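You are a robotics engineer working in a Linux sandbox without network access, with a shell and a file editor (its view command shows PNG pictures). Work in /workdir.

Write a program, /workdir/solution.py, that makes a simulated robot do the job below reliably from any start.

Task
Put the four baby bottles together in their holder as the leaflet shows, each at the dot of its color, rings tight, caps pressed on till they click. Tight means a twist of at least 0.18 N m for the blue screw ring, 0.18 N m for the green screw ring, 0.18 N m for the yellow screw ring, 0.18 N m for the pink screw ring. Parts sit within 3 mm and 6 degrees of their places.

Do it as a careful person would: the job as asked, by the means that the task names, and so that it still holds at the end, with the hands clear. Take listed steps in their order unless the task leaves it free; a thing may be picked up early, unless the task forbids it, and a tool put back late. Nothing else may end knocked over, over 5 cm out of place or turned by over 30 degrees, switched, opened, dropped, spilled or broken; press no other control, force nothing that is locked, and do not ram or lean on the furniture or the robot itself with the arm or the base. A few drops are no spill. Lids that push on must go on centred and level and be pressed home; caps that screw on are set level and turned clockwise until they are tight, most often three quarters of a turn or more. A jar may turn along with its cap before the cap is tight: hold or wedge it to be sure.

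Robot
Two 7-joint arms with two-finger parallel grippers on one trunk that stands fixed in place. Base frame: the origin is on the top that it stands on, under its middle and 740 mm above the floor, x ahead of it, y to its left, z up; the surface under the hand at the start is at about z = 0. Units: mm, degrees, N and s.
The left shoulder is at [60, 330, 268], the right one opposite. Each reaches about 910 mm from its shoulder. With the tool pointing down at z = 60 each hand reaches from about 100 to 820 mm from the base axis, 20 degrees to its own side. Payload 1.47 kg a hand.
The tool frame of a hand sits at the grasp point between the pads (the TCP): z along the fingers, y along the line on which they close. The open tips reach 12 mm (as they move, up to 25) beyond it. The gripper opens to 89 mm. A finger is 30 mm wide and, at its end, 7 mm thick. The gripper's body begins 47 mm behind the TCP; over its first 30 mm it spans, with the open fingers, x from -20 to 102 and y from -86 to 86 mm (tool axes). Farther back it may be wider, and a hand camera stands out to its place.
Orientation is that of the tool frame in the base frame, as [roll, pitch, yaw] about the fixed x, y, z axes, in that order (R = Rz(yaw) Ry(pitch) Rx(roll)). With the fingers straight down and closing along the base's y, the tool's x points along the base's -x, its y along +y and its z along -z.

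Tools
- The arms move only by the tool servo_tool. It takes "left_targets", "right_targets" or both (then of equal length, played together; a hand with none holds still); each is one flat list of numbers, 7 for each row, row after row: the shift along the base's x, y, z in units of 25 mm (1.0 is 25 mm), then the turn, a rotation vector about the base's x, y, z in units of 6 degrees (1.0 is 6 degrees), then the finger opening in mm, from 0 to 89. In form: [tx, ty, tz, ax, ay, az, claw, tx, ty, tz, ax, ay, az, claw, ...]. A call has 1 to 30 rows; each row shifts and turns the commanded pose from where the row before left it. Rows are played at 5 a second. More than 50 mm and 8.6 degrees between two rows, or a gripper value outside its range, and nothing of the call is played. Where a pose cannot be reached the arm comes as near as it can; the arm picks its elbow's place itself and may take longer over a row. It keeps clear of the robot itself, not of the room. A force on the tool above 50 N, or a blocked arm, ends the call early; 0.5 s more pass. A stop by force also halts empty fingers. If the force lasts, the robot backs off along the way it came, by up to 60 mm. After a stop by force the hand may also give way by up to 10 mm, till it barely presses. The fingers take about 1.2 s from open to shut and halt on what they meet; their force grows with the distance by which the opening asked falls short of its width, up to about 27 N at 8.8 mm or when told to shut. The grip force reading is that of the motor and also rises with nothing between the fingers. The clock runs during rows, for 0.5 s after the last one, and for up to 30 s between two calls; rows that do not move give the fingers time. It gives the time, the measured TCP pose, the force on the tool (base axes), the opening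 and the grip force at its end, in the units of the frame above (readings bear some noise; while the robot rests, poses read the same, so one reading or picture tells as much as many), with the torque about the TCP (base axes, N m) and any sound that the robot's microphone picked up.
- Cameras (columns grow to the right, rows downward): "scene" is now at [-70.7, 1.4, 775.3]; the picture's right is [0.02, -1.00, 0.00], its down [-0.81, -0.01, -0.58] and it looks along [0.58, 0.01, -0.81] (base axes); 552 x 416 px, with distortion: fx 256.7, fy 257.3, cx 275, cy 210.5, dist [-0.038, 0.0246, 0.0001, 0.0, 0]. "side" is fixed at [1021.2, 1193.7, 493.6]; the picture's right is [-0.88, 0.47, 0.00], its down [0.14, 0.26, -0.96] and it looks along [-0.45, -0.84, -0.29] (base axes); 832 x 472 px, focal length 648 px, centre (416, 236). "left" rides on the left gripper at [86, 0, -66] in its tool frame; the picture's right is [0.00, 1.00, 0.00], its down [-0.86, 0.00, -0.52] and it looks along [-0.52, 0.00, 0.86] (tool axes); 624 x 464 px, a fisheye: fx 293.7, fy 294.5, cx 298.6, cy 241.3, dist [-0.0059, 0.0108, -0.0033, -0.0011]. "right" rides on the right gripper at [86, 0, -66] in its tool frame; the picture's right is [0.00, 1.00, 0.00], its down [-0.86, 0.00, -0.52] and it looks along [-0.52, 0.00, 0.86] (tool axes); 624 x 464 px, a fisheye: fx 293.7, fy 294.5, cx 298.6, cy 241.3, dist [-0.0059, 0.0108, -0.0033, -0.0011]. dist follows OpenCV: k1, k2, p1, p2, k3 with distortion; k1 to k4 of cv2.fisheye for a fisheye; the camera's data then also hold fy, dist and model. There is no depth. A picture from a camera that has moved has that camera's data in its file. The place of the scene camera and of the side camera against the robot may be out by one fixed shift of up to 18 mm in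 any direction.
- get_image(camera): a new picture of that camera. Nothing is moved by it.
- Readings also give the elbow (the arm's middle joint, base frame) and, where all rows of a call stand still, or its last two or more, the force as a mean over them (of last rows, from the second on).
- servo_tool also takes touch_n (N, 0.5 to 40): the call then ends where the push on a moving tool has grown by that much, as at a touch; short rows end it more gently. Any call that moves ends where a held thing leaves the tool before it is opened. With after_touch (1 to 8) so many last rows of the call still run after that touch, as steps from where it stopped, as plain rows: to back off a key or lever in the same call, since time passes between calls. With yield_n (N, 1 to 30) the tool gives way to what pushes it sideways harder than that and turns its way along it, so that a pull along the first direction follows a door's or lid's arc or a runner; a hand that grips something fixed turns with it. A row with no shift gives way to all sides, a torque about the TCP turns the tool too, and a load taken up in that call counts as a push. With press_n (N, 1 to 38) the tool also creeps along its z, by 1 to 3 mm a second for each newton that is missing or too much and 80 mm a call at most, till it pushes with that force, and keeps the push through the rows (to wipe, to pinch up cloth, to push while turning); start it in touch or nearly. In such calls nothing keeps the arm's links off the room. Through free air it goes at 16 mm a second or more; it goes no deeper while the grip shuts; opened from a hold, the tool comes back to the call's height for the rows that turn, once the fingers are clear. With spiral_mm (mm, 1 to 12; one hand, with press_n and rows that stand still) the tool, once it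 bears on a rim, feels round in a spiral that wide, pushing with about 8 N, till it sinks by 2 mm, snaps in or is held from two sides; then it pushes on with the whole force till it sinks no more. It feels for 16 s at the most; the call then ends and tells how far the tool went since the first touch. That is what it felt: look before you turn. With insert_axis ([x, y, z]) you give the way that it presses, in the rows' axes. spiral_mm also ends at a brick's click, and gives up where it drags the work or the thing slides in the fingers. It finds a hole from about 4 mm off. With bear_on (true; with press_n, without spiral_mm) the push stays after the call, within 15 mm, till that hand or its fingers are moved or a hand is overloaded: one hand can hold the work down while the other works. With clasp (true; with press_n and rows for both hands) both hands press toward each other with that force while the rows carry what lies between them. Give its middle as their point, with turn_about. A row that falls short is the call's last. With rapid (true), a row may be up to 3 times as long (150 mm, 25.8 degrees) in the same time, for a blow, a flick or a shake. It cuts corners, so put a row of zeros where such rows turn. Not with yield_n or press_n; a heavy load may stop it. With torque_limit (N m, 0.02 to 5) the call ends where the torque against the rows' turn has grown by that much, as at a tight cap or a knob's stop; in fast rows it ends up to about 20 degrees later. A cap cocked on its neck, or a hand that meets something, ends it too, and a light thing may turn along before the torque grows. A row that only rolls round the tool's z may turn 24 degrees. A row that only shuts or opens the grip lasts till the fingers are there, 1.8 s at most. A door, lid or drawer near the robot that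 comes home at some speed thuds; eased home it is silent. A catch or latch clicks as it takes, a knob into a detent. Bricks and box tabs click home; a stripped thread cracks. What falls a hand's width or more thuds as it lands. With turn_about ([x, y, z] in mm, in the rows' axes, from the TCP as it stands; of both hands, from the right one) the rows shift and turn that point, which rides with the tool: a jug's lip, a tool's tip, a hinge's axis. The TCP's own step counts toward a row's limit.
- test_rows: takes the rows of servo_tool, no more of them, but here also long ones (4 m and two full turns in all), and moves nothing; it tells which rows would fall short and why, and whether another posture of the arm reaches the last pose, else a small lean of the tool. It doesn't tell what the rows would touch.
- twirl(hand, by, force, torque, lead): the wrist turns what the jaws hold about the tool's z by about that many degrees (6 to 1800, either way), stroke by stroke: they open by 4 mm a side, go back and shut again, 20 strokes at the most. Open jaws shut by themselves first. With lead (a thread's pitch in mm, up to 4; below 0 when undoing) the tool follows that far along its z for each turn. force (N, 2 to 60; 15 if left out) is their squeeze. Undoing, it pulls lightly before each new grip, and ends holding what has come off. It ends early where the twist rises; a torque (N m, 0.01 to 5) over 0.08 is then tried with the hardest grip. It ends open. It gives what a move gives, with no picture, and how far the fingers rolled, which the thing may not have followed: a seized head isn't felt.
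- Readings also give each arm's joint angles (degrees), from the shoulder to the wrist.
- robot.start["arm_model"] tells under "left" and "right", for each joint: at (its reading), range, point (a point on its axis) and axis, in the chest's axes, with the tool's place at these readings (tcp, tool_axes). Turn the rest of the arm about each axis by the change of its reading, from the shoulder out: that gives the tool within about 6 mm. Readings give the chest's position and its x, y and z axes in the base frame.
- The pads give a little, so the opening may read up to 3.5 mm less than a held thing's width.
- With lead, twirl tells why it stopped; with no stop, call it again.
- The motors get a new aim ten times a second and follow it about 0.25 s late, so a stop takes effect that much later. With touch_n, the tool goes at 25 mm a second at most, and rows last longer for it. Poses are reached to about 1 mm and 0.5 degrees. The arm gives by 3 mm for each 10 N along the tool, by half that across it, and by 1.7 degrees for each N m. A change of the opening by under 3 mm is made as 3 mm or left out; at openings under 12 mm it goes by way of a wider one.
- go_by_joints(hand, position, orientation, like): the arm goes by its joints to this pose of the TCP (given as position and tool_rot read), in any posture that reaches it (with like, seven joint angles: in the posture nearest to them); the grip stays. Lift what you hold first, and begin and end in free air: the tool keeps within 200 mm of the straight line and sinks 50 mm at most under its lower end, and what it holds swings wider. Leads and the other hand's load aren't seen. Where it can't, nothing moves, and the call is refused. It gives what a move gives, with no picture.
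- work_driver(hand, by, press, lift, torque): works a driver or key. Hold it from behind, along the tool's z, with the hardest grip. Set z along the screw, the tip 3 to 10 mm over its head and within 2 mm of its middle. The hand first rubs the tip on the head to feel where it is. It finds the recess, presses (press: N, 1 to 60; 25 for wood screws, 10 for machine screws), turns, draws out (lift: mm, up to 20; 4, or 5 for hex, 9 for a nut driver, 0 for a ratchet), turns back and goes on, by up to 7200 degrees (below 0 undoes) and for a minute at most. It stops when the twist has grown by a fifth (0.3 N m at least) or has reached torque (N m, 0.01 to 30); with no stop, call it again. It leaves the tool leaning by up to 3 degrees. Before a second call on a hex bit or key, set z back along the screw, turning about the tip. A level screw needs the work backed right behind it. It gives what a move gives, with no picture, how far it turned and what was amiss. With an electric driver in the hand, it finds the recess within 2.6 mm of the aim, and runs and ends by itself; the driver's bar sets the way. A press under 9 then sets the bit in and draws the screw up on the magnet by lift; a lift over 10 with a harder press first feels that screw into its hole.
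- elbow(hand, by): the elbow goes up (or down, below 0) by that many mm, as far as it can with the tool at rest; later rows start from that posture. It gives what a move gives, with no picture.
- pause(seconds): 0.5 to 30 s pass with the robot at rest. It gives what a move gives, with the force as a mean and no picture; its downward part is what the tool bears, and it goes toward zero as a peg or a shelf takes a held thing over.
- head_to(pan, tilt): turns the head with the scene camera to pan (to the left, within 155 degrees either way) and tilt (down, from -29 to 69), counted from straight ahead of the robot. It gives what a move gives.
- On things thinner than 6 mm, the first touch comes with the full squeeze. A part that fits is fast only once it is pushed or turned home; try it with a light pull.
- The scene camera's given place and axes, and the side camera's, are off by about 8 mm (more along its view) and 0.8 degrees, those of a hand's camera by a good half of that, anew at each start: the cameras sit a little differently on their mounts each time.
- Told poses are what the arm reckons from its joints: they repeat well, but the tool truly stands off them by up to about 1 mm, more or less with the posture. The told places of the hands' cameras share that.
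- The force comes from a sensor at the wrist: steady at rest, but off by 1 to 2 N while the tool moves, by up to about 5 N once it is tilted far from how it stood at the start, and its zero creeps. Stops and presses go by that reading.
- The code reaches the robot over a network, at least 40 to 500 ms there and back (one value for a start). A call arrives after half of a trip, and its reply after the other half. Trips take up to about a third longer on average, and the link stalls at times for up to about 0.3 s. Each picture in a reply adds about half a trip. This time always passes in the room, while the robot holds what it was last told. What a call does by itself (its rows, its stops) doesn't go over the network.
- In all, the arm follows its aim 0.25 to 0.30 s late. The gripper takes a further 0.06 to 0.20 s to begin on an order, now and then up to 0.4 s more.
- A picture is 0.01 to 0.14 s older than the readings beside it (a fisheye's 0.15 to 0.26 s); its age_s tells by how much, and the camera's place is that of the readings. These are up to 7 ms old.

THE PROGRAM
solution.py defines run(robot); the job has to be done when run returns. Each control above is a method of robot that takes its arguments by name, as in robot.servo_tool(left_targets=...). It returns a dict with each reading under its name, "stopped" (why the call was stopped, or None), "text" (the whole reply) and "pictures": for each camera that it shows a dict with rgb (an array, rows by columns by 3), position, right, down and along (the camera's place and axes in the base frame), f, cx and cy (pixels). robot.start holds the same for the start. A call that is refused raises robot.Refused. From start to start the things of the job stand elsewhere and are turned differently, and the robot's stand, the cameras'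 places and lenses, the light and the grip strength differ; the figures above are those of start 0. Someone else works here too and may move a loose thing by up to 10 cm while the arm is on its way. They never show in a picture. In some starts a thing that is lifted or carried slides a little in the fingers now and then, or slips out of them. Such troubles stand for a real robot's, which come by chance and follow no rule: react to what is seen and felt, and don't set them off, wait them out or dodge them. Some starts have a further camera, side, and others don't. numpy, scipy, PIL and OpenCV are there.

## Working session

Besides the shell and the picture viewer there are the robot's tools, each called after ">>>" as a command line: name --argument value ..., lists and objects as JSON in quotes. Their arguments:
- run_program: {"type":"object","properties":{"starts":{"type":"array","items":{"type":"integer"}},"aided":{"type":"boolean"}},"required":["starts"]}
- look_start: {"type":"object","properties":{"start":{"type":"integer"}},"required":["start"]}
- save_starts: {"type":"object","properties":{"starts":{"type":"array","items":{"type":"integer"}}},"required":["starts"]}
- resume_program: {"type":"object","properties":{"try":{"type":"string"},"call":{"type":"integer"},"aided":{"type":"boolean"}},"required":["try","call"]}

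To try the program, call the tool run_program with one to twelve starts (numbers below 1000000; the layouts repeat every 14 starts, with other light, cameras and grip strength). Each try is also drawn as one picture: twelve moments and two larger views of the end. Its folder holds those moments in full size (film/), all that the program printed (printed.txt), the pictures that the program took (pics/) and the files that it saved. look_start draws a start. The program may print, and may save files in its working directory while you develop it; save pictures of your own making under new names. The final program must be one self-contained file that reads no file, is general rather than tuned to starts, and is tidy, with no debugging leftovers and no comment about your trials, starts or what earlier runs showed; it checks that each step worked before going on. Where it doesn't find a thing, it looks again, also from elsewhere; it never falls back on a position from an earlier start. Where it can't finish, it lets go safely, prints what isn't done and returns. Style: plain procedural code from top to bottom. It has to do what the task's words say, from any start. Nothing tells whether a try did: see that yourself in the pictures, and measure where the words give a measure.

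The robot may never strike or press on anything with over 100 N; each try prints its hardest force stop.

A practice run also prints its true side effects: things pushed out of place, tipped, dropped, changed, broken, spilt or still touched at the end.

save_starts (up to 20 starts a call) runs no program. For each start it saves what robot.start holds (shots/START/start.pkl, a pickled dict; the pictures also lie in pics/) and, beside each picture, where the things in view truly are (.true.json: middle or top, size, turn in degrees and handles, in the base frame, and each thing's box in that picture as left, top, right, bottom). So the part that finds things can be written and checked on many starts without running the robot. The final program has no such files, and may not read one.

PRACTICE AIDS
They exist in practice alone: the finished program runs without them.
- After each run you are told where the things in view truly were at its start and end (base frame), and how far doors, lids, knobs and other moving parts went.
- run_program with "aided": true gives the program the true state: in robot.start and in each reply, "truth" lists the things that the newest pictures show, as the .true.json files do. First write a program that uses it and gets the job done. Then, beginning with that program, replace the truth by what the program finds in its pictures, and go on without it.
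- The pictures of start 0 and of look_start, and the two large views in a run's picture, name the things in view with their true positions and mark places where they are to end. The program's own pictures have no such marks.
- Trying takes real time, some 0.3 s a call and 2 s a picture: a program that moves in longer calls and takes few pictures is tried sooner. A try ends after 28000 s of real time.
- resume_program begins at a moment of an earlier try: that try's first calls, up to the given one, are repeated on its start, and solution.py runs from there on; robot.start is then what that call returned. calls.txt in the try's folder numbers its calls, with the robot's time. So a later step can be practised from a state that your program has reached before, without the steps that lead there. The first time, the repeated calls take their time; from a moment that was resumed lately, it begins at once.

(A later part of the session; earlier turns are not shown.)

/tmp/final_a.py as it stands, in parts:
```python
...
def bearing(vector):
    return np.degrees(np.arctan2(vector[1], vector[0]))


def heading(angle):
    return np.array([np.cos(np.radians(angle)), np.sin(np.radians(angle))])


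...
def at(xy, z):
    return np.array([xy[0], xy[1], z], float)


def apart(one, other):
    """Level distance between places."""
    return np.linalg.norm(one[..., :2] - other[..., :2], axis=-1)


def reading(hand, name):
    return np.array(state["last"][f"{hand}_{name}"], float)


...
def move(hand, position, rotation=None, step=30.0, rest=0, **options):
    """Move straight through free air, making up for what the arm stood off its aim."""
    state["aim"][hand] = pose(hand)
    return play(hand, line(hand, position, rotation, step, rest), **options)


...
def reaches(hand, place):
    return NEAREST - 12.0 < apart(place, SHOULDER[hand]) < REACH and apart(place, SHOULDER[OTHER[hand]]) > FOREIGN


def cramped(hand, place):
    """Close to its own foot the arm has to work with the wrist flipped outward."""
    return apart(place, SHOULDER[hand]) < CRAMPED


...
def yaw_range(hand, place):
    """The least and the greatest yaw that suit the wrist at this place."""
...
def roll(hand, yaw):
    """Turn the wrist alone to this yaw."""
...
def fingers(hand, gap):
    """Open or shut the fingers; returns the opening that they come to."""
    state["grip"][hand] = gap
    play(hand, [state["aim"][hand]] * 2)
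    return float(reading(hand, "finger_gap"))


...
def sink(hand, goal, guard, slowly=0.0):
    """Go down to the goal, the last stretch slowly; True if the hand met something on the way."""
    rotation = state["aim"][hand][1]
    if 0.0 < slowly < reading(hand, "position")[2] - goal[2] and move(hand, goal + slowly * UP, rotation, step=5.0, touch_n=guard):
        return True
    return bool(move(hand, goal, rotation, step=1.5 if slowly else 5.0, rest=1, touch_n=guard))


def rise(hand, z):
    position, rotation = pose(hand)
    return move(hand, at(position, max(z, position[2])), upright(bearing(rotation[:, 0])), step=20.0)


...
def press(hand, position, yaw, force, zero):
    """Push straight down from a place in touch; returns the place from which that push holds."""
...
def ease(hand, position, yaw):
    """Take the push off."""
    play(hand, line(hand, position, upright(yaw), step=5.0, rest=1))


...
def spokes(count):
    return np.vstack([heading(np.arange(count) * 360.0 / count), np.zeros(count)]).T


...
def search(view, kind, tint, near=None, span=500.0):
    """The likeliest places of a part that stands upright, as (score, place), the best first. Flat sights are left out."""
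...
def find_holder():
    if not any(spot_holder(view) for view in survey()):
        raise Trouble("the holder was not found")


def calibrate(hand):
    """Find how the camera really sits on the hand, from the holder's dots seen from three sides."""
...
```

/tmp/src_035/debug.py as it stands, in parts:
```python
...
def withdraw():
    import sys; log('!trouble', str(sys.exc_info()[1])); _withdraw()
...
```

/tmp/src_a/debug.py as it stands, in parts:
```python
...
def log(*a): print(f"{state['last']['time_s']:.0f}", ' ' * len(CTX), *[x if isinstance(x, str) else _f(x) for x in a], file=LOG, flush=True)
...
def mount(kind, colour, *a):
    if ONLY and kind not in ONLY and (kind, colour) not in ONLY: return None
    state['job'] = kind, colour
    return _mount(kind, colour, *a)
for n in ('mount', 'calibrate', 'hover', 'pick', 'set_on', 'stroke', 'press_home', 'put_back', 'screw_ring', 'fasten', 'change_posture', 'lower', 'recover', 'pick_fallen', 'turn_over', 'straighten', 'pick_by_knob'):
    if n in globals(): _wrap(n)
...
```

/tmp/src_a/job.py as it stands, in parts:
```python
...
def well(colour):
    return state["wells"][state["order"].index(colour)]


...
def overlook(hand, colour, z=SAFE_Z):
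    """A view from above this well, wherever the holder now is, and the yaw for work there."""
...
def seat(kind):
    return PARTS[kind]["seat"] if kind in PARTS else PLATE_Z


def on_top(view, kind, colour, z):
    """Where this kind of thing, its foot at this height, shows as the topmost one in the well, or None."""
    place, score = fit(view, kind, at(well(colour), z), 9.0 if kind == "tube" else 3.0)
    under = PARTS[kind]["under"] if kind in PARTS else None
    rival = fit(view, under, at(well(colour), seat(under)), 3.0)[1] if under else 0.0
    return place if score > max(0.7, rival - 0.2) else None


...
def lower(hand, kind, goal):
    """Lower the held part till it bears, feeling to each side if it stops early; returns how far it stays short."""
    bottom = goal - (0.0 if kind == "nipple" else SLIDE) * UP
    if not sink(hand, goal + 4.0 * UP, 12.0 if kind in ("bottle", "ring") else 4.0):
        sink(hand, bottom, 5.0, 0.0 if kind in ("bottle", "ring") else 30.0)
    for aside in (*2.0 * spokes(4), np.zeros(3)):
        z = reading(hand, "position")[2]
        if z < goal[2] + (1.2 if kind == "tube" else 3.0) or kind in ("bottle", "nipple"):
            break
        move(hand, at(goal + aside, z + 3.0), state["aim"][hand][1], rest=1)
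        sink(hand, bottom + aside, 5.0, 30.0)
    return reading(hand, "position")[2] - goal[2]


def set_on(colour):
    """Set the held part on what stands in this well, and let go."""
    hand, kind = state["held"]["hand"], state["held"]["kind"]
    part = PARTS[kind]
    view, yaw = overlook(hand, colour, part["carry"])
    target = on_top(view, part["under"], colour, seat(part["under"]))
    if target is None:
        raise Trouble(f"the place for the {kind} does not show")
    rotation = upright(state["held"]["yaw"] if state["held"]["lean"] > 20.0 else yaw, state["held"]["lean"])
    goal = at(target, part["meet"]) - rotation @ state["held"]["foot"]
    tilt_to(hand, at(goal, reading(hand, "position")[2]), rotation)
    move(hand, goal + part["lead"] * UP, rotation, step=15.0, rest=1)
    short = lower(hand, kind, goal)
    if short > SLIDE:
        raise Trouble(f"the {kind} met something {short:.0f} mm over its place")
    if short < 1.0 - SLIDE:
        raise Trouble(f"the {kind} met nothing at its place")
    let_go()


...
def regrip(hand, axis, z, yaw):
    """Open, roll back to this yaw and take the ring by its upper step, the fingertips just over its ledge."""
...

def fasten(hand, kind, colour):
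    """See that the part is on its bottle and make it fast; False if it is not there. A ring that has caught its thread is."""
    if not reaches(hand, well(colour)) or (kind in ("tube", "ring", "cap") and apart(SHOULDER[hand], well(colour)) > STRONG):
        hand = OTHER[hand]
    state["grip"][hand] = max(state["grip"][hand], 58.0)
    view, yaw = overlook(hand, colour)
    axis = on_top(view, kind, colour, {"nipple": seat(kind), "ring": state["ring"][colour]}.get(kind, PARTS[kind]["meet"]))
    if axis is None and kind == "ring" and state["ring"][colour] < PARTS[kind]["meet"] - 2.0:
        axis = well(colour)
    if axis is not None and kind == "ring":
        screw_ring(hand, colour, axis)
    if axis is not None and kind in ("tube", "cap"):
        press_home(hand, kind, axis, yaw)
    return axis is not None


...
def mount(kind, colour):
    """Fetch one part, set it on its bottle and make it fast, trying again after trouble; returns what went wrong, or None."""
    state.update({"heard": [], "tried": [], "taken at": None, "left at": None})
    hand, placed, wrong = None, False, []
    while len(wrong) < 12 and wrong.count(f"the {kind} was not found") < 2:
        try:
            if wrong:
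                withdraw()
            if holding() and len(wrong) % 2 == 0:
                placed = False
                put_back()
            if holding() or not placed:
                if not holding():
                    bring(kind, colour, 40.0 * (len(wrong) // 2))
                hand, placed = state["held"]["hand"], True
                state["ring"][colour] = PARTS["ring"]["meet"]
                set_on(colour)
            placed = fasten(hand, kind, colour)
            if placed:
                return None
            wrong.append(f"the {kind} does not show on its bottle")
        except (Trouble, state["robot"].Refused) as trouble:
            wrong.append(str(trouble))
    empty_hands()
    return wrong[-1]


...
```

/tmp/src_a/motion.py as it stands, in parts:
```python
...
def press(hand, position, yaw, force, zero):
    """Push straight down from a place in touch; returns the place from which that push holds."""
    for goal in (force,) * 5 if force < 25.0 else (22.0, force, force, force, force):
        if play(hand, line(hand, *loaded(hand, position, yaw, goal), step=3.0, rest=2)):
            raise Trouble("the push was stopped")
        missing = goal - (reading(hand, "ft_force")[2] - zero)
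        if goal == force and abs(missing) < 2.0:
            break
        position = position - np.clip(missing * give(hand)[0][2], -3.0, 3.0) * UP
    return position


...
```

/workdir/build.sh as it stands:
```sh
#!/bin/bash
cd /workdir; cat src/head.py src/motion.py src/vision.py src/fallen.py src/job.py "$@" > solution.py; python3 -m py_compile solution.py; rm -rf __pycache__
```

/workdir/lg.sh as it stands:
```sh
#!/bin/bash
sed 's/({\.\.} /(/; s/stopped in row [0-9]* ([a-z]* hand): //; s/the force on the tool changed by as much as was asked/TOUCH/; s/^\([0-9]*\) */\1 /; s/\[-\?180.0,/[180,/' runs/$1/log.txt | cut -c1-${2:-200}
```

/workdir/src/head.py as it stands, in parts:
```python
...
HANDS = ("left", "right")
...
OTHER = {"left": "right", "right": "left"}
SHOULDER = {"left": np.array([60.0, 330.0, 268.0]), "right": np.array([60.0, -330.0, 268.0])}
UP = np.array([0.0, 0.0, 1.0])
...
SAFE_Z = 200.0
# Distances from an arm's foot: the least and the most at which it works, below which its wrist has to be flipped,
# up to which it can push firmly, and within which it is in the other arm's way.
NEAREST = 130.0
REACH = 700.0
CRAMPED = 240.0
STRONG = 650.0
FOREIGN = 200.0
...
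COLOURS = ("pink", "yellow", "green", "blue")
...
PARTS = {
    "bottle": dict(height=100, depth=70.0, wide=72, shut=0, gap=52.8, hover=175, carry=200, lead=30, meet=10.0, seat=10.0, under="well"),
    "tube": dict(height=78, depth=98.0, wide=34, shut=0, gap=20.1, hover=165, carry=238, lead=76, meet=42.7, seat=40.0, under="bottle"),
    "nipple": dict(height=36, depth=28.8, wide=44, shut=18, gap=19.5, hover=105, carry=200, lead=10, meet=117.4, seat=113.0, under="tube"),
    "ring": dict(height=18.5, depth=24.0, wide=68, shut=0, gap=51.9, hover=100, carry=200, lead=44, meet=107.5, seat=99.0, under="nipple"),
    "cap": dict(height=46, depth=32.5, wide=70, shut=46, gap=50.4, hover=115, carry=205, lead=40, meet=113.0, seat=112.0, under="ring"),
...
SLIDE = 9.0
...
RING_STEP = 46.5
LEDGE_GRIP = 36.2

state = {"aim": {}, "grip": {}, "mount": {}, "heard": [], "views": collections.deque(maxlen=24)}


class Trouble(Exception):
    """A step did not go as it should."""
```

```bash
cd /workdir && for s in 309 312 313 314 316; do echo == $s; awk '{print $1,$2,$4}' runs/049_start$s/calls.txt | awk '{d=$2-p; p=$2; printf "%s", ($3=="servo_tool"? sprintf(" %.1f",d) : ($3=="get_image"?" I":"\n" $1 " " $2 " J"))}' | awk 'NF>12' | cut -c1-260 | tail -32; done 2>/dev/null | head -120
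```

```text
== 309
128 222.3 J I 2.2 2.0 1.2 1.6 2.2 2.3 1.4 2.2 1.5 1.8
159 275.6 J I 2.5 2.0 1.2 1.9 2.4 2.4 2.4 1.4 1.9
189 328.0 J I 2.3 2.1 1.2 1.9 2.3 2.2 1.4 2.4 1.6 1.8
220 382.3 J I 2.2 2.0 1.2 2.0 2.4 2.2 1.4 2.4 1.4 5.7
330 591.1 J I 2.0 1.2 1.4 2.6 1.8 2.3 5.0 1.8 1.6 2.4 1.2 1.9 2.4 5.0 1.9 1.6 2.4 1.1 1.8 2.4 5.0 1.8 1.6 2.4 1.2 1.8 2.6 2.2 5.0 2.4 1.8 2.4 1.1 2.4 2.6 2.4 3.2 1.4 1.8 1.2 1.8 2.5 2.4 1.3 1.6 1.6 1.7
395 726.4 J I 2.0 1.2 1.6 2.6 1.8 2.2 5.0 1.6 1.6 2.4 1.2 1.8 2.2 5.0 1.5 1.8 2.4 1.2 1.8 2.2 5.0 1.6 1.3 2.5 1.2 1.8 2.2 2.2 5.0 2.2 1.6 2.4 1.2 1.7 2.3 2.2 3.4 1.6 1.6 1.6
453 846.2 J I 2.1 1.2 1.4 2.6 1.8 2.4 5.0 1.5 1.6 2.4 1.2 2.1 2.4 5.0 1.6 1.6 2.4 1.2 1.8 2.4 4.9 1.6 1.6 2.4 1.3 1.5 2.4 2.2 5.0 2.4 1.6 2.4 1.2 2.1 2.4 2.3 3.5 1.8 1.6 2.0
511 968.9 J I 2.0 1.2 1.4 2.6 2.3 2.2 5.0 1.6 2.0 2.4 1.2 2.1 2.2 5.0 1.6 1.6 2.4 1.2 1.8 2.2 5.0 1.6 1.6 2.4 1.1 2.2 2.4 2.2 1.4 5.0 2.2 1.6 2.4 1.2 2.3 2.4 2.2 3.5 1.6 1.6 2.1
570 1094.5 J I 2.4 1.8 1.2 2.2 2.6 2.4 2.4 1.0 1.8
597 1146.4 J I 2.4 1.8 1.2 2.2 2.1 2.2 2.2 1.0 1.7
624 1196.6 J I 2.4 1.9 1.2 2.1 2.4 2.4 2.4 1.0 1.8
651 1248.8 J I 2.5 1.8 1.2 2.3 2.4 2.1 2.2 1.0 1.6
== 312
127 222.3 J I 2.3 2.0 1.2 1.8 2.2 2.2 1.4 2.1 1.4 1.8
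158 274.1 J I 2.5 1.9 1.2 1.8 2.4 2.4 1.3 2.4 1.4 1.8
189 328.2 J I 2.5 2.0 1.2 1.7 2.2 2.1 1.4 2.2 1.4 1.8
220 381.8 J I 2.4 2.0 1.2 2.0 2.2 2.1 1.4 2.4 1.4 5.3
350 628.0 J I 2.1 1.2 1.7 2.6 2.0 2.2 1.4 5.0 1.5 1.6 2.4 1.2 1.8 2.1 1.4 5.0 1.6 1.5 2.4 1.2 2.3 2.2 1.4 5.0 1.6 1.4 2.4 1.2 2.1 2.2 2.1 1.4 5.0 2.2 1.6 2.3 1.2 2.1 2.2 2.2 3.3 1.6 1.8 1.2 1.8 2.1 2.2 1.3 1.6 1.6 1.6
420 768.8 J I 2.0 1.2 1.4 2.6 1.8 2.1 5.0 1.6 1.4 2.4 1.2 1.7 2.2 5.0 1.6 1.6 2.3 1.2 2.3 2.2 5.1 1.6 1.6 2.4 1.1 2.1 2.4 2.2 5.0 2.2 1.4 2.4 1.2 2.1 2.4 2.2 3.4 1.6 1.6 1.7
478 891.2 J I 2.1 1.2 1.3 2.6 1.6 2.4 5.0 1.7 1.4 2.4 1.2 2.1 2.4 5.0 1.7 1.6 2.4 1.2 2.1 2.4 4.9 1.8 1.4 2.5 1.2 2.3 2.6 2.4 5.0 2.5 1.6 2.4 1.2 2.1 2.6 2.4 3.4 1.6 1.8 1.9
536 1017.5 J I 2.1 1.2 1.4 2.6 1.7 2.6 1.3 5.0 1.8 1.6 2.3 1.2 1.8 2.4 5.0 1.8 1.5 2.4 1.2 2.1 2.4 5.0 1.7 1.6 2.4 1.2 2.1 2.4 2.1 5.0 2.4 1.6 2.4 1.2 1.7 2.4 2.4 3.5 1.4 1.6 1.8
597 1146.3 J I 2.5 1.8 1.1 2.2 2.2 2.2 1.4 2.2 0.9 1.6
627 1198.8 J I 2.4 1.8 1.2 2.0 2.4 2.4 2.4 1.0 1.1
654 1251.4 J I 2.4 1.6 1.2 2.2 2.6 2.4 2.6 1.0 2.2
681 1303.3 J I 2.4 1.6 1.2 2.2 2.3 2.4 1.4 2.4 1.0 1.6
== 313
177 299.4 J 2.1 I 2.4 1.9 1.1 1.6 1.7 1.9 1.3 1.8 1.4 1.7
212 360.7 J I 2.2 1.9 1.1 1.7 1.9 2.2 1.3 2.2 1.3 1.7
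257 431.6 J I 2.4 1.9 1.2 1.6 1.7 2.0 1.3 1.7 1.3 1.7
304 509.7 J I 2.2 2.0 1.1 1.6 1.7 1.7 1.3 1.8 1.3 5.6
477 819.2 J 2.0 I 1.6 1.3 2.5 1.1 1.2 1.7 1.1 1.8 1.1 1.4 1.1 1.5 1.1 2.1 1.5 1.5
496 846.5 J 2.0 I 1.8 1.1 1.2 2.5 1.7 1.8 2.9 1.6 1.3 1.1 1.8 2.3 1.3 2.0 1.7 2.2 1.5 1.6 1.8
538 925.9 J I 2.0 1.1 1.2 2.5 1.7 2.2 4.9 1.5 1.6 2.3 1.1 1.8 2.1 4.9 1.5 1.6 2.3 1.1 1.7 2.2 4.9 1.6 1.5 2.3 1.2 2.0 2.3 2.2 5.0 2.1 1.6 2.3 1.1 2.3 2.3 2.2 3.1 1.6 1.7 1.1 1.7 2.4 2.1 1.3 1.6
585 1022.0 J I 2.0 1.1 1.2 2.7 1.7 2.4 2.1 1.0 1.5 1.2 1.1 1.8 2.3 1.9 1.6 1.5
603 1050.7 J I 1.9 1.2 1.1 2.7 2.3 2.4 1.5 1.5 1.5
614 1068.3 J I 1.9 1.2 1.1 2.7 1.8 2.3 2.1 1.4 1.3 1.5 1.5
659 1142.2 J I 1.8 1.1 1.2 2.5 1.7 1.8 1.7 1.3 1.6 1.3 1.1 1.8 1.7 1.7 1.4 1.5 1.3 1.2 1.7 1.7 1.8 1.3 1.3 1.3 1.2 1.7 1.7 1.8 1.4 1.5 1.3 1.2 1.7 1.7 1.8 1.3 1.3 1.3 1.2 2.0 1.8 1.7 1.3 1.5 1.4 1.1 1.8 1.7 1.7 1.3 1.6 1.3 1.1 1.8 1.7 1.7 1.4 1.3 1.4 1.1 1.7 1
902 1537.5 J I 2.0 1.1 1.3 2.6 2.1 1.7 3.1 1.4 1.6 1.9 1.1 2.3 1.7 3.2 1.3 1.5 2.0 1.1 2.3 1.7 3.1 1.4 1.5 1.9 1.2 1.9 1.7 3.2 1.3 1.5 2.0 1.1 1.7 1.8 3.1 1.3 1.6 1.9 1.1 1.8 1.7 1.5 1.4 3.1 1.9 1.5 1.9 1.1 1.8 1.7 1.7 3.2 1.7 1.3 2.0 1.1 2.1 1.7 1.5 1.3 2.7 1
1001 1716.0 J 2.1 I 2.4 1.5 1.1 1.9 1.7 1.8 1.3 1.7 1.0 1.7
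1072 1845.8 J I 2.1 1.8 1.1 2.2 2.3 2.1 2.4 0.9 1.7
1158 1998.1 J I 2.1 1.6 1.1 1.8 1.8 1.7 1.7 1.0 2.6
1201 2072.8 J I 2.2 1.7 1.2 2.0 1.8 1.7 1.7 1.0 1.3
== 314
125 196.5 J I 2.0 1.8 1.0 1.7 2.0 2.1 1.2 2.0 1.2 1.6
156 243.3 J I 2.0 1.8 1.0 1.7 2.2 2.2 1.2 2.2 1.3 1.6
187 291.4 J I 2.0 1.9 1.0 1.7 2.0 2.0 1.2 2.1 1.2 1.6
251 466.0 J I 2.4 1.2 3.8 1.4 1.0 2.0 1.0 2.5 1.2 1.4 1.3
264 486.2 J I 2.0 1.8 1.0 1.8 2.2 2.2 2.2 1.2 1.1
371 664.3 J I 1.8 1.0 1.0 2.6 2.1 2.4 4.8 1.7 1.2 2.2 1.0 1.8 2.4 4.8 1.6 1.2 2.2 1.0 1.7 2.3 4.9 1.6 1.4 2.2 1.0 2.0 2.4 2.2 4.8 2.4 1.4 2.3 1.2 1.6 2.5 2.2 3.1 1.4 1.6 1.1 1.6 2.4 2.2 1.1 1.3 1.4 1.6
436 790.5 J I 1.8 1.0 1.2 2.4 1.6 2.0 1.3 4.8 1.4 1.4 2.2 1.0 2.2 2.0 1.2 4.8 1.6 1.2 2.2 1.0 1.4 2.0 1.3 4.8 1.4 1.4 2.2 1.0 1.9 2.0 2.0 4.9 2.0 1.4 2.2 1.0 1.6 2.0 2.1 3.3 1.4 1.4 1.5
497 903.1 J I 1.8 1.0 1.0 2.4 2.0 2.2 4.8 1.6 1.2 2.2 1.0 1.6 2.2 4.8 1.6 1.4 2.2 1.0 1.7 2.2 4.8 1.6 1.4 2.2 1.0 1.6 2.2 2.2 4.9 2.2 1.4 2.2 1.0 1.9 2.2 2.0 3.3 1.7 1.3 1.8
555 1014.8 J I 1.8 1.0 1.0 2.4 1.9 2.0 1.3 4.8 1.6 1.4 2.2 1.0 1.6 2.0 4.8 1.5 1.4 2.2 1.0 1.6 2.0 4.8 1.4 1.4 2.3 1.0 1.6 2.2 2.0 4.8 2.0 1.4 2.2 1.1 1.6 2.2 1.8 1.2 3.3 1.2 1.4 1.8
615 1129.0 J I 2.0 1.6 1.2 2.1 2.4 2.2 2.4 1.0 1.5
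642 1175.9 J I 2.1 1.4 1.1 2.0 2.0 2.0 2.0 0.8 1.0
669 1221.2 J I 2.2 1.3 1.0 2.0 2.2 2.2 2.2 0.8 1.7
696 1266.4 J I 2.2 1.4 1.0 1.8 2.3 2.2 2.2 0.9 1.2
== 316
134 246.5 J I 2.5 2.2 1.3 1.8 2.2 2.3 1.4 2.2 1.5 1.9
165 302.8 J I 2.4 2.0 1.2 2.1 2.7 2.4 2.7 1.5 1.8
195 358.6 J I 2.3 2.1 1.2 2.1 2.4 2.3 1.4 2.4 1.4 1.9
226 416.1 J I 2.4 2.0 1.2 2.2 2.4 2.5 2.4 1.5 4.8
345 645.2 J I 2.1 1.2 1.5 2.7 1.8 2.5 1.5 5.0 1.8 1.5 2.5 1.3 1.8 2.4 5.1 1.8 1.7 2.4 1.3 1.8 2.5 1.4 5.1 1.9 1.6 2.4 1.3 1.8 2.7 2.4 5.1 2.4 2.1 2.4 1.2 1.6 2.7 2.2 1.5 3.3 1.7 1.8 1.3 1.8 2.8 2.4 1.4 1.4 1.7 1.8
413 788.8 J I 2.2 1.3 1.6 2.7 2.6 2.2 5.0 1.7 1.4 2.5 1.3 2.4 2.2 1.4 5.1 1.6 1.7 2.4 1.3 1.8 2.3 1.4 5.0 1.7 1.6 2.4 1.2 1.9 2.2 2.3 5.0 2.2 1.5 2.4 1.3 2.3 2.3 2.2 3.7 1.6 1.6 1.7
465 904.3 J I 2.5 1.5 2.7 1.2 1.2 1.7 1.2 2.9 1.6 2.0
477 924.3 J I 2.1 1.3 1.4 2.7 1.8 2.4 1.4 5.2 1.8 1.7 2.4 1.3 1.8 2.5 1.4 5.1 1.8 1.7 2.4 1.3 1.8 2.5 5.0 1.7 1.8 2.5 1.2 1.8 2.5 2.4 5.0 2.5 1.4 2.5 1.2 1.8 2.6 2.4 3.6 1.4 1.7 2.1
537 1056.1 J I 2.1 1.2 1.7 2.7 1.6 2.3 5.0 1.7 1.7 2.4 1.3 2.2 2.2 5.2 1.6 1.7 2.4 1.3 1.8 2.2 5.1 1.7 1.6 2.4 1.3 2.2 2.5 2.2 5.0 2.3 1.7 2.4 1.2 1.9 2.4 2.3 3.5 1.7 1.6 1.9
596 1184.0 J I 2.3 1.9 1.2 2.3 2.6 2.5 2.4 1.1 1.7
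623 1238.4 J I 2.5 1.8 1.2 2.2 2.5 2.3 1.5 2.5 1.0 1.8
651 1291.9 J I 2.6 1.8 1.2 2.4 2.4 2.2 2.5 1.0 2.4
678 1345.1 J I 2.7 1.9 1.2 2.2 2.5 2.2 1.5 2.4 1.2 1.5
```

```bash
cd /workdir && cat > /tmp/of.py <<'EOF'
import re,glob,numpy as np
out={'tube':[],'nipple':[],'ring':[],'cap':[]}
for f in sorted(glob.glob('runs/04[0-9]_*/log.txt')+glob.glob('runs/03[6-9]_*/log.txt')):
    L=open(f).read().split('\n'); below=None; mode=None; hand=None; short=None
    for i,l in enumerate(L):
        if '>set_on' in l: mode='set'
        elif '>fasten' in l: mode='fast'; fh=l.split('(')[1].split()[0]
        elif '>lower' in l: hand=l.split('(')[1].split()[0]
        elif '<lower' in l: short=float(l.split()[-1])
        elif '<fit' in l and mode:
            m=re.search(r'<fit \((?:\{\.\.\} )?(\w+) \[([-0-9.,]+)\] [0-9.]+\) \(\[([-0-9.,]+)\] ([-0-9.]+)',l)
            if not m: continue
            w=np.array(m[2].split(','),float)[:2]; p=np.array(m[3].split(','),float)[:2]
            if mode=='set': below=(w,p)
            elif below is not None and m[1] in out:
                out[m[1]].append((np.linalg.norm(p-below[1]),np.linalg.norm(p-w-below[1]+below[0]),np.linalg.norm(p-w),float(m[4]),short,hand==fh,f.split('/')[1],l.split()[0])); below=None
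            mode=None
for k,v in out.items():
    a=np.array([x[:4] for x in v if x[3]>0.7]); print(k,len(a),'pcts 50/90/97',np.percentile(a[:,:3],[50,90,97],axis=0).T.round(1).tolist())
    for x in sorted(v,key=lambda x:-x[1]):
        if max(x[0],x[1])>2.0 and x[3]>0.7: print('   ',np.round(x[:4],1),x[4:])
EOF
python3 /tmp/of.py
```

```text
tube 156 pcts 50/90/97 [[0.8, 1.7, 1.9], [0.8, 1.3, 1.9], [1.2, 1.7, 2.0]]
    [0.8 2.8 1.5 1.6] (0.2, True, '039_start186', '188')
    [1.7 2.2 2.2 1.2] (-0.19, True, '047_start302', '351')
    [2.8 2.2 1.7 1.5] (0.1, True, '041_start195', '321')
    [2.2 1.2 2.2 1.5] (0.1, True, '042_start304', '207')
    [254.2   1.    0.6   1.2] (0.4, True, '036_start187', '477')
nipple 123 pcts 50/90/97 [[0.5, 1.0, 1.5], [0.4, 0.7, 1.0], [0.9, 1.5, 2.0]]
    [2.8 3.9 3.9 0.9] (8.9, True, '041_start202', '567')
ring 119 pcts 50/90/97 [[0.8, 1.7, 2.2], [0.6, 1.3, 1.7], [0.7, 1.2, 1.3]]
    [3.5 4.  0.8 1.2] (7.0, True, '041_start202', '942')
    [0.8 2.3 0.6 1.5] (3.0, True, '041_start196', '1336')
    [1.6 2.  1.  1.3] (0.3, True, '041_start211', '689')
    [2.4 1.6 1.1 1.4] (0.0, True, '041_start194', '812')
    [2.1 1.4 0.8 1.3] (-0.1, True, '038_start197', '596')
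    [2.3 1.  0.4 1.4] (0.1, True, '042_start303', '789')
    [3.4 0.8 0.9 1.3] (-0.0, True, '042_start304', '678')
    [2.1 0.4 1.1 1.5] (0.3, True, '039_start186', '522')
cap 108 pcts 50/90/97 [[0.8, 1.4, 1.9], [0.8, 1.2, 1.5], [1.1, 1.5, 1.8]]
    [0.5 2.4 2.3 1.4] (-0.3, True, '047_start302', '1083')
    [2.1 1.4 1.6 1.2] (-0.1, True, '041_start211', '1200')
    [2.7 1.3 1.  1.7] (-0.5, True, '042_start306', '1020')
    [3.  1.2 0.6 1.4] (2.5, True, '042_start300', '1164')
```

```bash
cd /workdir && python3 - <<'EOF'
def sub(f,a,b):
    s=open(f).read(); assert s.count(a)==1,(a,s.count(a)); open(f,'w').write(s.replace(a,b))
sub('src/head.py','''# up to which it can push firmly, and within which it is in the other arm's way.
NEAREST = 130.0
REACH = 700.0
CRAMPED = 240.0
STRONG''','''# up to which it pushes steadily and can push firmly at all, and within which it is in the other arm's way.
NEAREST = 130.0
REACH = 700.0
CRAMPED = 240.0
STEADY = 590.0
STRONG''')
sub('src/head.py','''LEDGE_GRIP = 36.2
''','''LEDGE_GRIP = 36.2
NECK_GRIP = 130.0
OFF_CENTRE = 2.4
''')
sub('src/job.py','''        raise Trouble(f"the place for the {kind} does not show")
''','''        raise Trouble(f"the place for the {kind} does not show")
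    state["below"] = target - well(colour)
''')
sub('src/job.py','''9.0 if kind == "tube" else 3.0)''','''9.0 if kind in ("tube", "nipple") else 3.0)''')
sub('src/job.py','''def fasten(hand, kind, colour):
    """See that the part is on its bottle and make it fast; False if it is not there. A ring that has caught its thread is."""
    if not reaches(hand, well(colour)) or (kind in ("tube", "ring", "cap") and apart(SHOULDER[hand], well(colour)) > STRONG):
        hand = OTHER[hand]
    state["grip"][hand] = max(state["grip"][hand], 58.0)
    view, yaw = overlook(hand, colour)
    axis = on_top(view, kind, colour, {"nipple": seat(kind), "ring": state["ring"][colour]}.get(kind, PARTS[kind]["meet"]))
''','''def nudge(hand, axis, aside):
    """Centre a tube or a nipple that sits off to one side: the fingers shut on its rim and on the bottle's neck together."""
    yaw = max(np.arange(*yaw_range(hand, axis), 5.0), key=lambda angle: abs(heading(angle + 90.0) @ aside[:2]))
    state["grip"][hand] = 62.0
    move(hand, at(axis, SAFE_Z - 20.0), step=15.0, rest=1)
    roll(hand, yaw)
    if not sink(hand, at(axis, NECK_GRIP), 4.0):
        fingers(hand, 38.0)
        fingers(hand, 62.0)
    rise(hand, SAFE_Z)


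def sitting(hand, kind, colour):
    """Where the part sits on its bottle, nudged if need be, or None; and the yaw for work there."""
    z = {"nipple": seat(kind), "ring": state["ring"][colour]}.get(kind, PARTS[kind]["meet"])
    for nudges_left in (2, 1, 0):
        view, yaw = overlook(hand, colour)
        axis, below = on_top(view, kind, colour, z), well(colour) + state["below"]
        if axis is None or kind not in ("tube", "nipple") or apart(axis, below) < OFF_CENTRE:
            return axis, yaw
        if nudges_left:
            nudge(hand, below, axis - below)
    return (axis if kind == "tube" else None), yaw


def fasten(hand, kind, colour):
    """See that the part is on its bottle and make it fast; False if it is not there. A ring that has caught its thread is."""
    far = apart(SHOULDER[hand], well(colour)) > (STRONG if cramped(OTHER[hand], well(colour)) else STEADY)
    if not reaches(hand, well(colour)) or (far and kind in ("tube", "ring", "cap")):
        hand = OTHER[hand]
    state["grip"][hand] = max(state["grip"][hand], 58.0)
    axis, yaw = sitting(hand, kind, colour)
''')
sub('src/job.py','''"taken at": None, "left at": None})''','''"taken at": None, "left at": None, "below": np.zeros(3)})''')
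sub('src/debug.py',"""'straighten', 'pick_by_knob'):""","""'nudge', 'pick_by_knob'):""")
EOF
cat > /tmp/r317.py <<'EOF'

_line = line
STEP = [3.0]
def line(hand, position, rotation=None, step=30.0, rest=0):
    return _line(hand, position, rotation, STEP[0] if step == 3.0 else step, rest)
def assemble():
    state['mount']=dict(right=np.array([4.5,1.6,5.9,0.1,0.5,0.3]), left=np.array([-2.4,-0.1,3.3,0.3,0.7,0.4]))
    state.update(order=('pink','yellow','green','blue'))
    axis=np.array([377.4,-234.3,101.0]); hand='left'; state['grip'][hand]=58.0
    move(hand, at(axis, 180.0), step=15.0, rest=2)
    least, most = yaw_range(hand, axis)
    for s in (3.0,1.5,1.5,1.0,1.0,3.0):
        STEP[0]=s; log('STEP',s)
        try:
            regrip(hand, axis, 137.2, most)
            p=press(hand, at(axis,137.2), most, 40.0, 0.0)
            ease(hand,p,most)
        except Trouble: pass
        fingers(hand,58.0); rise(hand,150.0)
EOF
./build.sh src/debug.py /tmp/r317.py
```

```text
(no output)
```

>>> resume_program --try "049_start317" --call 376

```text
start 317: the program ran to its end; ended at 726 s after 58 calls; force stops 1, the hardest at 50 N; side effects: none; picture: runs/051_start317/film.png
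truly, at the start (base frame, mm): bottle holder middle [384.0, -108.0, 16.0], turned 91.0 degrees; blue baby bottle middle [473.0, -388.0, 60.0], turned 89.0 degrees; vent tube middle [563.0, -497.0, 52.0], turned 89.0 degrees; rubber nipple middle [546.0, 126.0, 28.0], turned 90.0 degrees; green baby bottle middle [388.0, -434.0, 60.0], turned 89.0 degrees; vent tube middle [564.0, -441.0, 52.0], turned 89.0 degrees; rubber nipple middle [546.0, 210.0, 28.0], turned 90.0 degrees; yellow baby bottle middle [390.0, -342.0, 60.0], turned 89.0 degrees; vent tube middle [565.0, -385.0, 52.0], turned 89.0 degrees; rubber nipple middle [546.0, 294.0, 28.0], turned 90.0 degrees; pink baby bottle middle [472.0, -480.0, 60.0], turned 89.0 degrees; vent tube middle [566.0, -329.0, 52.0], turned 89.0 degrees; rubber nipple middle [546.0, 378.0, 28.0], turned 90.0 degrees; blue screw ring middle [462.0, 294.0, 19.0], turned 90.0 degrees; blue bottle cap middle [376.0, 210.0, 33.0], turned 90.0 degrees; green screw ring middle [462.0, 126.0, 19.0], turned 90.0 degrees
truly, at the end (base frame, mm): bottle holder middle [384.0, -108.0, 16.0], turned 91.0 degrees; blue baby bottle middle [378.0, -235.0, 60.0], turned 76.0 degrees; vent tube middle [377.0, -66.0, 79.0], turned 90.0 degrees; rubber nipple middle [378.0, -151.0, 131.0], turned 93.0 degrees; green baby bottle middle [378.0, -151.0, 60.0], turned 91.0 degrees; vent tube middle [378.0, -151.0, 79.0], turned 91.0 degrees; rubber nipple middle [376.0, 20.0, 131.0], turned 91.0 degrees; yellow baby bottle middle [377.0, -65.0, 60.0], turned 91.0 degrees; vent tube middle [378.0, -235.0, 79.0], turned 76.0 degrees; rubber nipple middle [379.0, -236.0, 131.0], turned 79.0 degrees; pink baby bottle middle [376.0, 20.0, 60.0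], turned 90.0 degrees; vent tube middle [376.0, 20.0, 79.0], turned 88.0 degrees; rubber nipple middle [377.0, -66.0, 131.0], turned 92.0 degrees; blue screw ring middle [378.0, -235.0, 109.0], turned 125.0 degrees; blue bottle cap middle [376.0, 210.0, 33.0], turned 90.0 degrees; green screw ring middle [462.0, 126.0, 19.0], turned 90.0 degrees
not done: the pink bottle, from its bottle on
not done: the yellow bottle, from its bottle on
not done: the green bottle, from its bottle on
not done: the blue bottle, from its bottle on
```

```bash
cd /workdir; ./lg.sh 051_start317 200 | grep -E 'STEP|press|Err|Trace' | head -40; cat dev.py | head -30; awk '{print $1,$2,$4}' runs/049_start318/calls.txt | awk '{d=$2-p; p=$2; printf "%s", ($3=="servo_tool"? sprintf(" %.1f",d) : ($3=="get_image"?" I":"\n" $1 " " $2 " J"))}' | sed -n 10,36p | cut -c1-120
```

```text
618 STEP 3.00
627 .press [377.7,-234.4,135.4] [179.7,0.1,19.4] F [0.2,-1.2,19.2] Mz 0.01 g 47.20 27.00  
629 .press [377.9,-234.9,135.4] [180,-0.1,19.5] F [-0.7,0.0,0.6] Mz 0.01 g 47.20 27.00 nd): the force on the tool passed its limit at 50 N (the readings are from after the stop) 
632 STEP 1.50
641 .press [377.8,-234.8,137.5] [-179.9,0.1,18.9] F [0.8,-2.9,22.0] Mz 0.03 g 47.20 27.30  
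644 .press [377.7,-234.7,137.2] [179.9,0.0,18.9] F [0.5,-2.8,39.2] Mz 0.04 g 47.20 27.80  
648 STEP 1.50
657 .press [377.5,-234.5,135.5] [179.9,0.2,18.9] F [0.2,-2.5,19.4] Mz 0.01 g 47.20 27.50  
661 .press [378.0,-235.0,134.9] [-179.9,0.2,19.3] F [-0.8,0.1,40.4] Mz 0.02 g 47.20 26.80  
665 STEP 1.00
675 .press [377.7,-234.9,136.7] [-179.3,0.0,19.3] F [-1.0,-0.2,22.0] Mz 0.01 g 47.20 27.10  
679 .press [378.1,-236.0,135.0] [-179.7,0.1,19.2] F [-1.2,0.5,36.0] Mz 0.02 g 47.20 26.90  
681 .press [378.4,-236.2,135.0] [-179.7,0.1,19.2] F [-2.0,1.2,40.0] Mz 0.02 g 47.20 26.80  
686 STEP 1.00
696 .press [378.1,-235.5,135.4] [-179.7,0.1,19.2] F [-0.7,-0.3,18.9] Mz 0.02 g 47.20 27.20  
701 .press [378.5,-235.9,135.1] [-179.7,0.0,19.0] F [-2.0,0.7,38.5] Mz 0.01 g 47.20 26.20  
706 STEP 3.00
714 .press [377.5,-234.9,137.3] [180,0.0,19.1] F [-1.1,-0.4,21.5] Mz 0.03 g 47.20 26.90  
716 .press [377.2,-234.8,136.9] [179.9,-0.3,19.0] F [-0.7,-0.5,39.2] Mz 0.02 g 47.20 27.50  
from data import *
for f in ('head','motion','vision','fallen','job'): exec(open(f'src/{f}.py').read())
np.set_printoptions(precision=2,suppress=True,linewidth=200)
def rec(path):
    T,r=pickle.load(open(path,'rb')); return things(T),r
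def calib(pics,verbose=True):
    vs=[develop(p,np.zeros(6)) for p in pics]; ob=[dots(v) for v in vs]
    P=np.array([np.median([d[1] for o in ob for d in o[c]],0) for c in COLOURS])
    obs=[(v,i,d[0]) for v,o in zip(vs,ob) for i,c in enumerate(COLOURS) for d in o[c] if np.linalg.norm(d[1]-P[i])<15]
    def row(p): return at(p[6:8],DOT_Z)+np.outer(DOT_PITCH*np.array([1.5,.5,-.5,-1.5]),at(heading(p[8]),0))
    def res(p): return np.r_[np.concatenate([project(mounted(v,p[:6]),row(p)[i])-px for v,i,px in obs]),p[:6]*0.15/np.array([4,4,4,.5,.5,.5])]
    r=least_squares(res,np.r_[np.zeros(6),P.mean(0)[:2],bearing(P[0]-P[3])])
    if verbose: print('cal',r.x,len(obs),'rms',r.fun[:-6].std().round(2))
    return r.x[:6],r.x[6:]
def overlay(v,kind,p,lean=np.eye(3),size=360,draw=True):
    pts,_=outlines(v,kind,p[None],48); px=project(v,pts[0]); c=(px.max(0)+px.min(0))/2; s=size/(np.ptp(px,axis=0).max()*1.25)
    M=np.array([[s,0,size/2-s*c[0]],[0,s,size/2-s*c[1]]]); im=cv2.warpAffine(v['told']['rgb'],M,(size,size),flags=cv2.INTER_CUBIC)
    im=np.clip(im*(235./max(60,np.percentile(im,99))),0,255).astype(np.uint8)[...,::-1].copy()
    if draw:
        for q in px: cv2.circle(im,tuple(np.round((M@[*q,1])*8).astype(int).tolist()),8,(0,0,255),-1,cv2.LINE_AA,3)
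    return im
def montage(ims,cols,out='a'):
    while len(ims)%cols: ims.append(np.zeros_like(ims[0]))
    cv2.imwrite(f'v/{out}.png',np.vstack([np.hstack(ims[i:i+cols]) for i in range(0,len(ims),cols)]))
def run_rec(r): return pickle.load(open(f'runs/{r}/rec.pkl','rb'))
def view_of(x): return develop(x[3],np.zeros(6) if x[5] is None else x[5])
def fit3(v,kind,p):
    p=fit_height(v,kind,p,p[2]+np.arange(-8,9,2.))[0]
    r=minimize(lambda q:-match(v,kind,q[None])[0],p,method='Nelder-Mead',options={'initial_simplex':p+np.vstack([np.zeros(3),np.eye(3)*.7]),'xatol':.02,'fatol':1e-4})
    return r.x,-r.fun
16 34.9 J
17 38.9 J I
19 43.1 J I
21 46.1 J I
23 49.0 J 3.5 I 2.8
27 58.2 J I
29 60.6 J
30 62.5 J I 2.1
33 66.5 J 2.3 I 3.1 I 4.0 1.9 2.4
41 83.5 J I 2.6 2.7 2.3 1.5 1.8 2.3
49 98.3 J I 2.2
52 103.6 J 3.1 I 3.1 I 4.1 2.5 2.1
60 121.7 J I 1.9 2.4 2.3 1.6 1.7 2.1
68 135.4 J I 2.2
71 140.3 J 2.1 I 3.2 I 4.0 1.9 2.3
79 157.4 J I 2.8 2.5 2.4 1.6 1.7 2.1
87 172.1 J I 2.7
90 177.6 J 3.1 I 3.1 I 3.9 2.0 2.4
98 195.0 J I 1.9 2.5 2.3 1.6 1.5 2.4
106 208.8 J I 3.0
109 215.0 J 3.4 I 3.4 I 1.8 2.2 1.1 1.9 2.3
119 233.6 J I 1.9 1.5 4.1 2.1 1.9 1.6 1.6
128 249.8 J I 2.5 2.1 1.3 2.0 2.3 2.3 1.5 2.6 1.5 1.9
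140 272.5 J 3.3 I 3.2 I 1.8 2.1 1.2 1.9 2.3
150 291.2 J I 1.9 1.5 4.1 2.1 1.7 1.7 1.1
159 306.9 J I 2.5 2.1 1.3 2.1 2.7 2.5 2.8 1.5 1.9
170 329.6 J 3.5 I 3.3 I 1.9 2.0 1.2 1.9 2.4
```

```bash
cd /workdir && sed -i 's/\*loaded(hand, position, yaw, goal), step=3.0, rest=2/*loaded(hand, position, yaw, goal), step=1.5, rest=2/' src/motion.py && grep -n 'yaw, goal), step' src/motion.py && cat > /tmp/nd.py <<'EOF'

OFFS = {'tube': [4.5, -4.5, 6.0, -3.5], 'nipple': [3.5, -4.0, 5.5, -2.8]}
_set_on = set_on
DONE = set()
def set_on(colour):
    kind = state['held']['kind']
    if kind in OFFS and (kind, colour) not in DONE:
        DONE.add((kind, colour)); d = OFFS[kind].pop(0); log('OFFSET', d)
        state['held']['foot'] = state['held']['foot'] + [d, 0, 0]
    return _set_on(colour)
_on_top = on_top
def on_top(view, kind, colour, z):
    r = _on_top(view, kind, colour, z)
    if CTX and CTX[-1] == 'fasten':
        T = REC[-1][9] or []; b = [np.array(u['centre']) for u in T if u['name'] == colour + ' baby bottle']
        log('SIT', kind, None if r is None else (r - well(colour) - state['below'])[:2], 'true', [(np.array(u['centre']) - b[0], u.get('tilt')) for u in T if b and kind in u['name'] and apart(np.array(u['centre']), b[0]) < 25])
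    return r
def assemble():
    withdraw(); find_holder()
    for hand in HANDS[::-1]: calibrate(hand)
    state['next'] = dict.fromkeys(COLOURS, 'tube')
    for kind, following in (('tube', 'nipple'), ('nipple', 'ring')):
        for number in (3, 0, 2, 1):
            colour = state['order'][number]
            if state['next'][colour] == kind:
                wrong = mount(kind, colour); log('RESULT', kind, colour, str(wrong))
                if not wrong: state['next'][colour] = following
EOF
./build.sh src/debug.py /tmp/nd.py
```

```text
289:        if play(hand, line(hand, *loaded(hand, position, yaw, goal), step=1.5, rest=2)):
```

>>> resume_program --try "049_start318" --call 106 --aided true

```text
start 318: the program ran to its end; ended at 954 s after 379 calls; force stops 0; side effects: none; picture: runs/052_start318/film.png
truly, at the start (base frame, mm): bottle holder middle [430.0, -5.0, 16.0], turned 90.0 degrees; blue baby bottle middle [452.0, -305.0, 60.0], turned 89.0 degrees; vent tube middle [543.0, -414.0, 52.0], turned 89.0 degrees; rubber nipple middle [546.0, 226.0, 28.0], turned 90.0 degrees; green baby bottle middle [368.0, -353.0, 60.0], turned 89.0 degrees; vent tube middle [543.0, -358.0, 52.0], turned 89.0 degrees; rubber nipple middle [546.0, 310.0, 28.0], turned 90.0 degrees; yellow baby bottle middle [368.0, -261.0, 60.0], turned 89.0 degrees; vent tube middle [544.0, -302.0, 52.0], turned 89.0 degrees; rubber nipple middle [546.0, 394.0, 28.0], turned 90.0 degrees; pink baby bottle middle [451.0, -397.0, 60.0], turned 89.0 degrees; vent tube middle [545.0, -246.0, 52.0], turned 89.0 degrees; rubber nipple middle [546.0, 478.0, 28.0], turned 90.0 degrees; blue screw ring middle [462.0, 394.0, 19.0], turned 90.0 degrees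; blue bottle cap middle [376.0, 310.0, 33.0], turned 90.0 degrees; green screw ring middle [462.0, 226.0, 19.0], turned 90.0 degrees
truly, at the end (base frame, mm): bottle holder middle [431.0, -5.0, 16.0], turned 90.0 degrees; blue baby bottle middle [425.0, -132.0, 60.0], turned 91.0 degrees; vent tube middle [425.0, 37.0, 79.0], turned 91.0 degrees; rubber nipple middle [424.0, -132.0, 131.0], turned 89.0 degrees; green baby bottle middle [425.0, -47.0, 60.0], turned 91.0 degrees; vent tube middle [415.0, -48.0, 82.0], turned 90.0 degrees; rubber nipple middle [424.0, 123.0, 131.0], turned 91.0 degrees; yellow baby bottle middle [425.0, 37.0, 60.0], turned 89.0 degrees; vent tube middle [424.0, 123.0, 79.0], turned 91.0 degrees; rubber nipple middle [425.0, 37.0, 131.0], turned 94.0 degrees; pink baby bottle middle [424.0, 123.0, 60.0], turned 90.0 degrees; vent tube middle [425.0, -132.0, 79.0], turned 90.0 degrees; rubber nipple middle [546.0, 478.0, 28.0], turned 90.0 degrees; blue screw ring middle [462.0, 394.0, 19.0], turned 90.0 degrees; blue bottle cap middle [376.0, 310.0, 33.0], turned 90.0 degrees; green screw ring middle [462.0, 226.0, 19.0], turned 90.0 degrees
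not done: the pink bottle, from its ring on
not done: the yellow bottle, from its ring on
not done: the green bottle, from its tube on
not done: the blue bottle, from its ring on
```

```bash
cd /workdir; ./lg.sh 052_start318 200 | grep -E 'OFFSET|SIT|<lower|nudge|RESULT|trouble|Err|Trace|>recover' | head -90
```

```text
288 OFFSET 4.50
303 <lower -0.10
309 SIT tube [-1.0,0.0] true (([-2.0,0.0,22.0] 2))
330 RESULT tube blue None
351 OFFSET -4.50
375 <lower -0.20
381 SIT tube [1.0,0.0] true (([2.0,-1.0,22.0] 2))
404 RESULT tube pink None
425 OFFSET 6.00
454 <lower 2.30
460 SIT tube [-1.8,-0.4] true (([-10.0,-2.0,22.0] 14))
479 !trouble the tube did not go home
482 SIT tube [-1.8,-1.0] true (([-10.0,-1.0,22.0] 14))
500 !trouble the tube did not go home
503 SIT tube [-1.8,-0.6] true (([-10.0,-1.0,22.0] 14))
522 !trouble the tube did not go home
525 SIT tube [-1.8,-0.4] true (([-10.0,-1.0,22.0] 14))
544 !trouble the tube did not go home
546 SIT tube [-1.8,-0.8] true (([-10.0,-1.0,22.0] 14))
565 !trouble the tube did not go home
568 SIT tube [-1.8,-0.6] true (([-10.0,-1.0,22.0] 14))
587 !trouble the tube did not go home
590 SIT tube [-2.2,-0.4] true (([-10.0,-1.0,22.0] 14))
608 !trouble the tube did not go home
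612 SIT tube [-2.0,-0.4] true (([-10.0,-1.0,22.0] 14))
630 !trouble the tube did not go home
634 SIT tube [-1.8,-0.4] true (([-10.0,0.0,22.0] 14))
652 !trouble the tube did not go home
656 SIT tube [-1.8,-0.4] true (([-10.0,0.0,22.0] 14))
674 !trouble the tube did not go home
678 SIT tube [-2.0,0.0] true (([-10.0,-1.0,22.0] 14))
697 !trouble the tube did not go home
700 SIT tube [-1.8,-0.2] true (([-10.0,-1.0,22.0] 14))
720 !trouble the tube did not go home
720 RESULT tube green the tube did not go home
742 OFFSET -3.50
767 <lower -0.00
773 SIT tube [0.2,-0.2] true (([3.0,0.0,22.0] 2))
794 RESULT tube yellow None
825 OFFSET 3.50
836 <lower 0.70
842 SIT nipple [-0.6,0.2] true (([-1.0,0.0,71.0] 0))
842 RESULT nipple blue None
864 OFFSET -4.00
874 <lower 0.40
880 SIT nipple [4.2,0.2] true (([8.0,0.0,74.0] 11))
880 >nudge (left [424.8,123.2,40.0] [4.2,0.2,73.0])
896 SIT nipple [-0.4,0.0] true (([0.0,0.0,71.0] 0))
896 RESULT nipple pink None
919 OFFSET 5.50
927 <lower 5.60
933 SIT nipple [-6.0,-0.2] true (([-7.0,-1.0,74.0] 11))
933 >nudge (left [425.0,37.5,40.0] [-6.0,-0.2,73.0])
949 SIT nipple [0.4,0.0] true (([0.0,0.0,71.0] 0))
949 RESULT nipple yellow None
```

```bash
cd /workdir && python3 - <<'EOF'
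def sub(f,a,b):
    s=open(f).read(); assert s.count(a)==1,(a,s.count(a)); open(f,'w').write(s.replace(a,b))
sub('src/job.py','''    """Lower the held part till it bears, feeling to each side if it stops early; returns how far it stays short."""
    bottom = goal - (0.0 if kind == "nipple" else SLIDE) * UP
''','''    """Lower the held part till it bears; returns how far it stays short.

    If it stops early, it feels to each side, and farther where it may have slid along the pads."""
    bottom, rotation = goal - (0.0 if kind == "nipple" else SLIDE) * UP, state["aim"][hand][1]
    slides = [] if kind == "ring" else [way * at(heading(bearing(rotation[:, 0])), 0.0) for way in (5.0, -5.0)]
''')
sub('src/job.py','''    for aside in (*2.0 * spokes(4), np.zeros(3)):
        z = reading(hand, "position")[2]
        if z < goal[2] + (1.2 if kind == "tube" else 3.0) or kind in ("bottle", "nipple"):
            break
        move(hand, at(goal + aside, z + 3.0), state["aim"][hand][1], rest=1)
''','''    for aside in (*2.0 * spokes(4), *slides, np.zeros(3)):
        position = reading(hand, "position")
        if position[2] < goal[2] + (1.2 if kind == "tube" else 3.0) or kind in ("bottle", "nipple"):
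            break
        clear = position[2] + (6.0 if kind == "cap" else 3.0)
        if apart(position, goal + aside) > 4.5:
            move(hand, at(position, clear), rotation)
        move(hand, at(goal + aside, clear), rotation, rest=1)
''')
sub('src/job.py','''Centre a tube or a nipple that sits off to one side: the fingers shut on its rim''','''Centre a nipple that sits off to one side: the fingers shut on its rim''')
sub('src/job.py','''    """Where the part sits on its bottle, nudged if need be, or None; and the yaw for work there."""''','''    """Where the part sits on its bottle, a nipple nudged to the middle if need be, or None; and the yaw for work there."""''')
sub('src/job.py','''kind not in ("tube", "nipple") or apart(axis, below)''','''kind != "nipple" or apart(axis, below)''')
sub('src/job.py','''    return (axis if kind == "tube" else None), yaw''','''    return None, yaw''')
EOF
cat > /tmp/nd.py <<'EOF'

OFFS = {'tube': [6.0, 0, -6.5, 0], 'nipple': [0, -5.0, 3.0, 6.5], 'ring': [0, 3.5, -4.0, 0], 'cap': [5.0, -5.5, 3.5, 0]}
_set_on = set_on
DONE = set()
def set_on(colour):
    kind = state['held']['kind']
    if kind in OFFS and (kind, colour) not in DONE:
        DONE.add((kind, colour)); d = OFFS[kind].pop(0) * (1 if int(abs(state['wells'][0][1])) % 2 else -1); log('OFFSET', kind, d)
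        state['held']['foot'] = state['held']['foot'] + [d, 0, 0]
    return _set_on(colour)
_on_top = on_top
def on_top(view, kind, colour, z):
    r = _on_top(view, kind, colour, z)
    if CTX and CTX[-1] == 'fasten': log('SIT', kind, None if r is None else (r - well(colour) - state['below'])[:2])
    return r
EOF
./build.sh src/debug.py /tmp/nd.py
```

```text
(no output)
```

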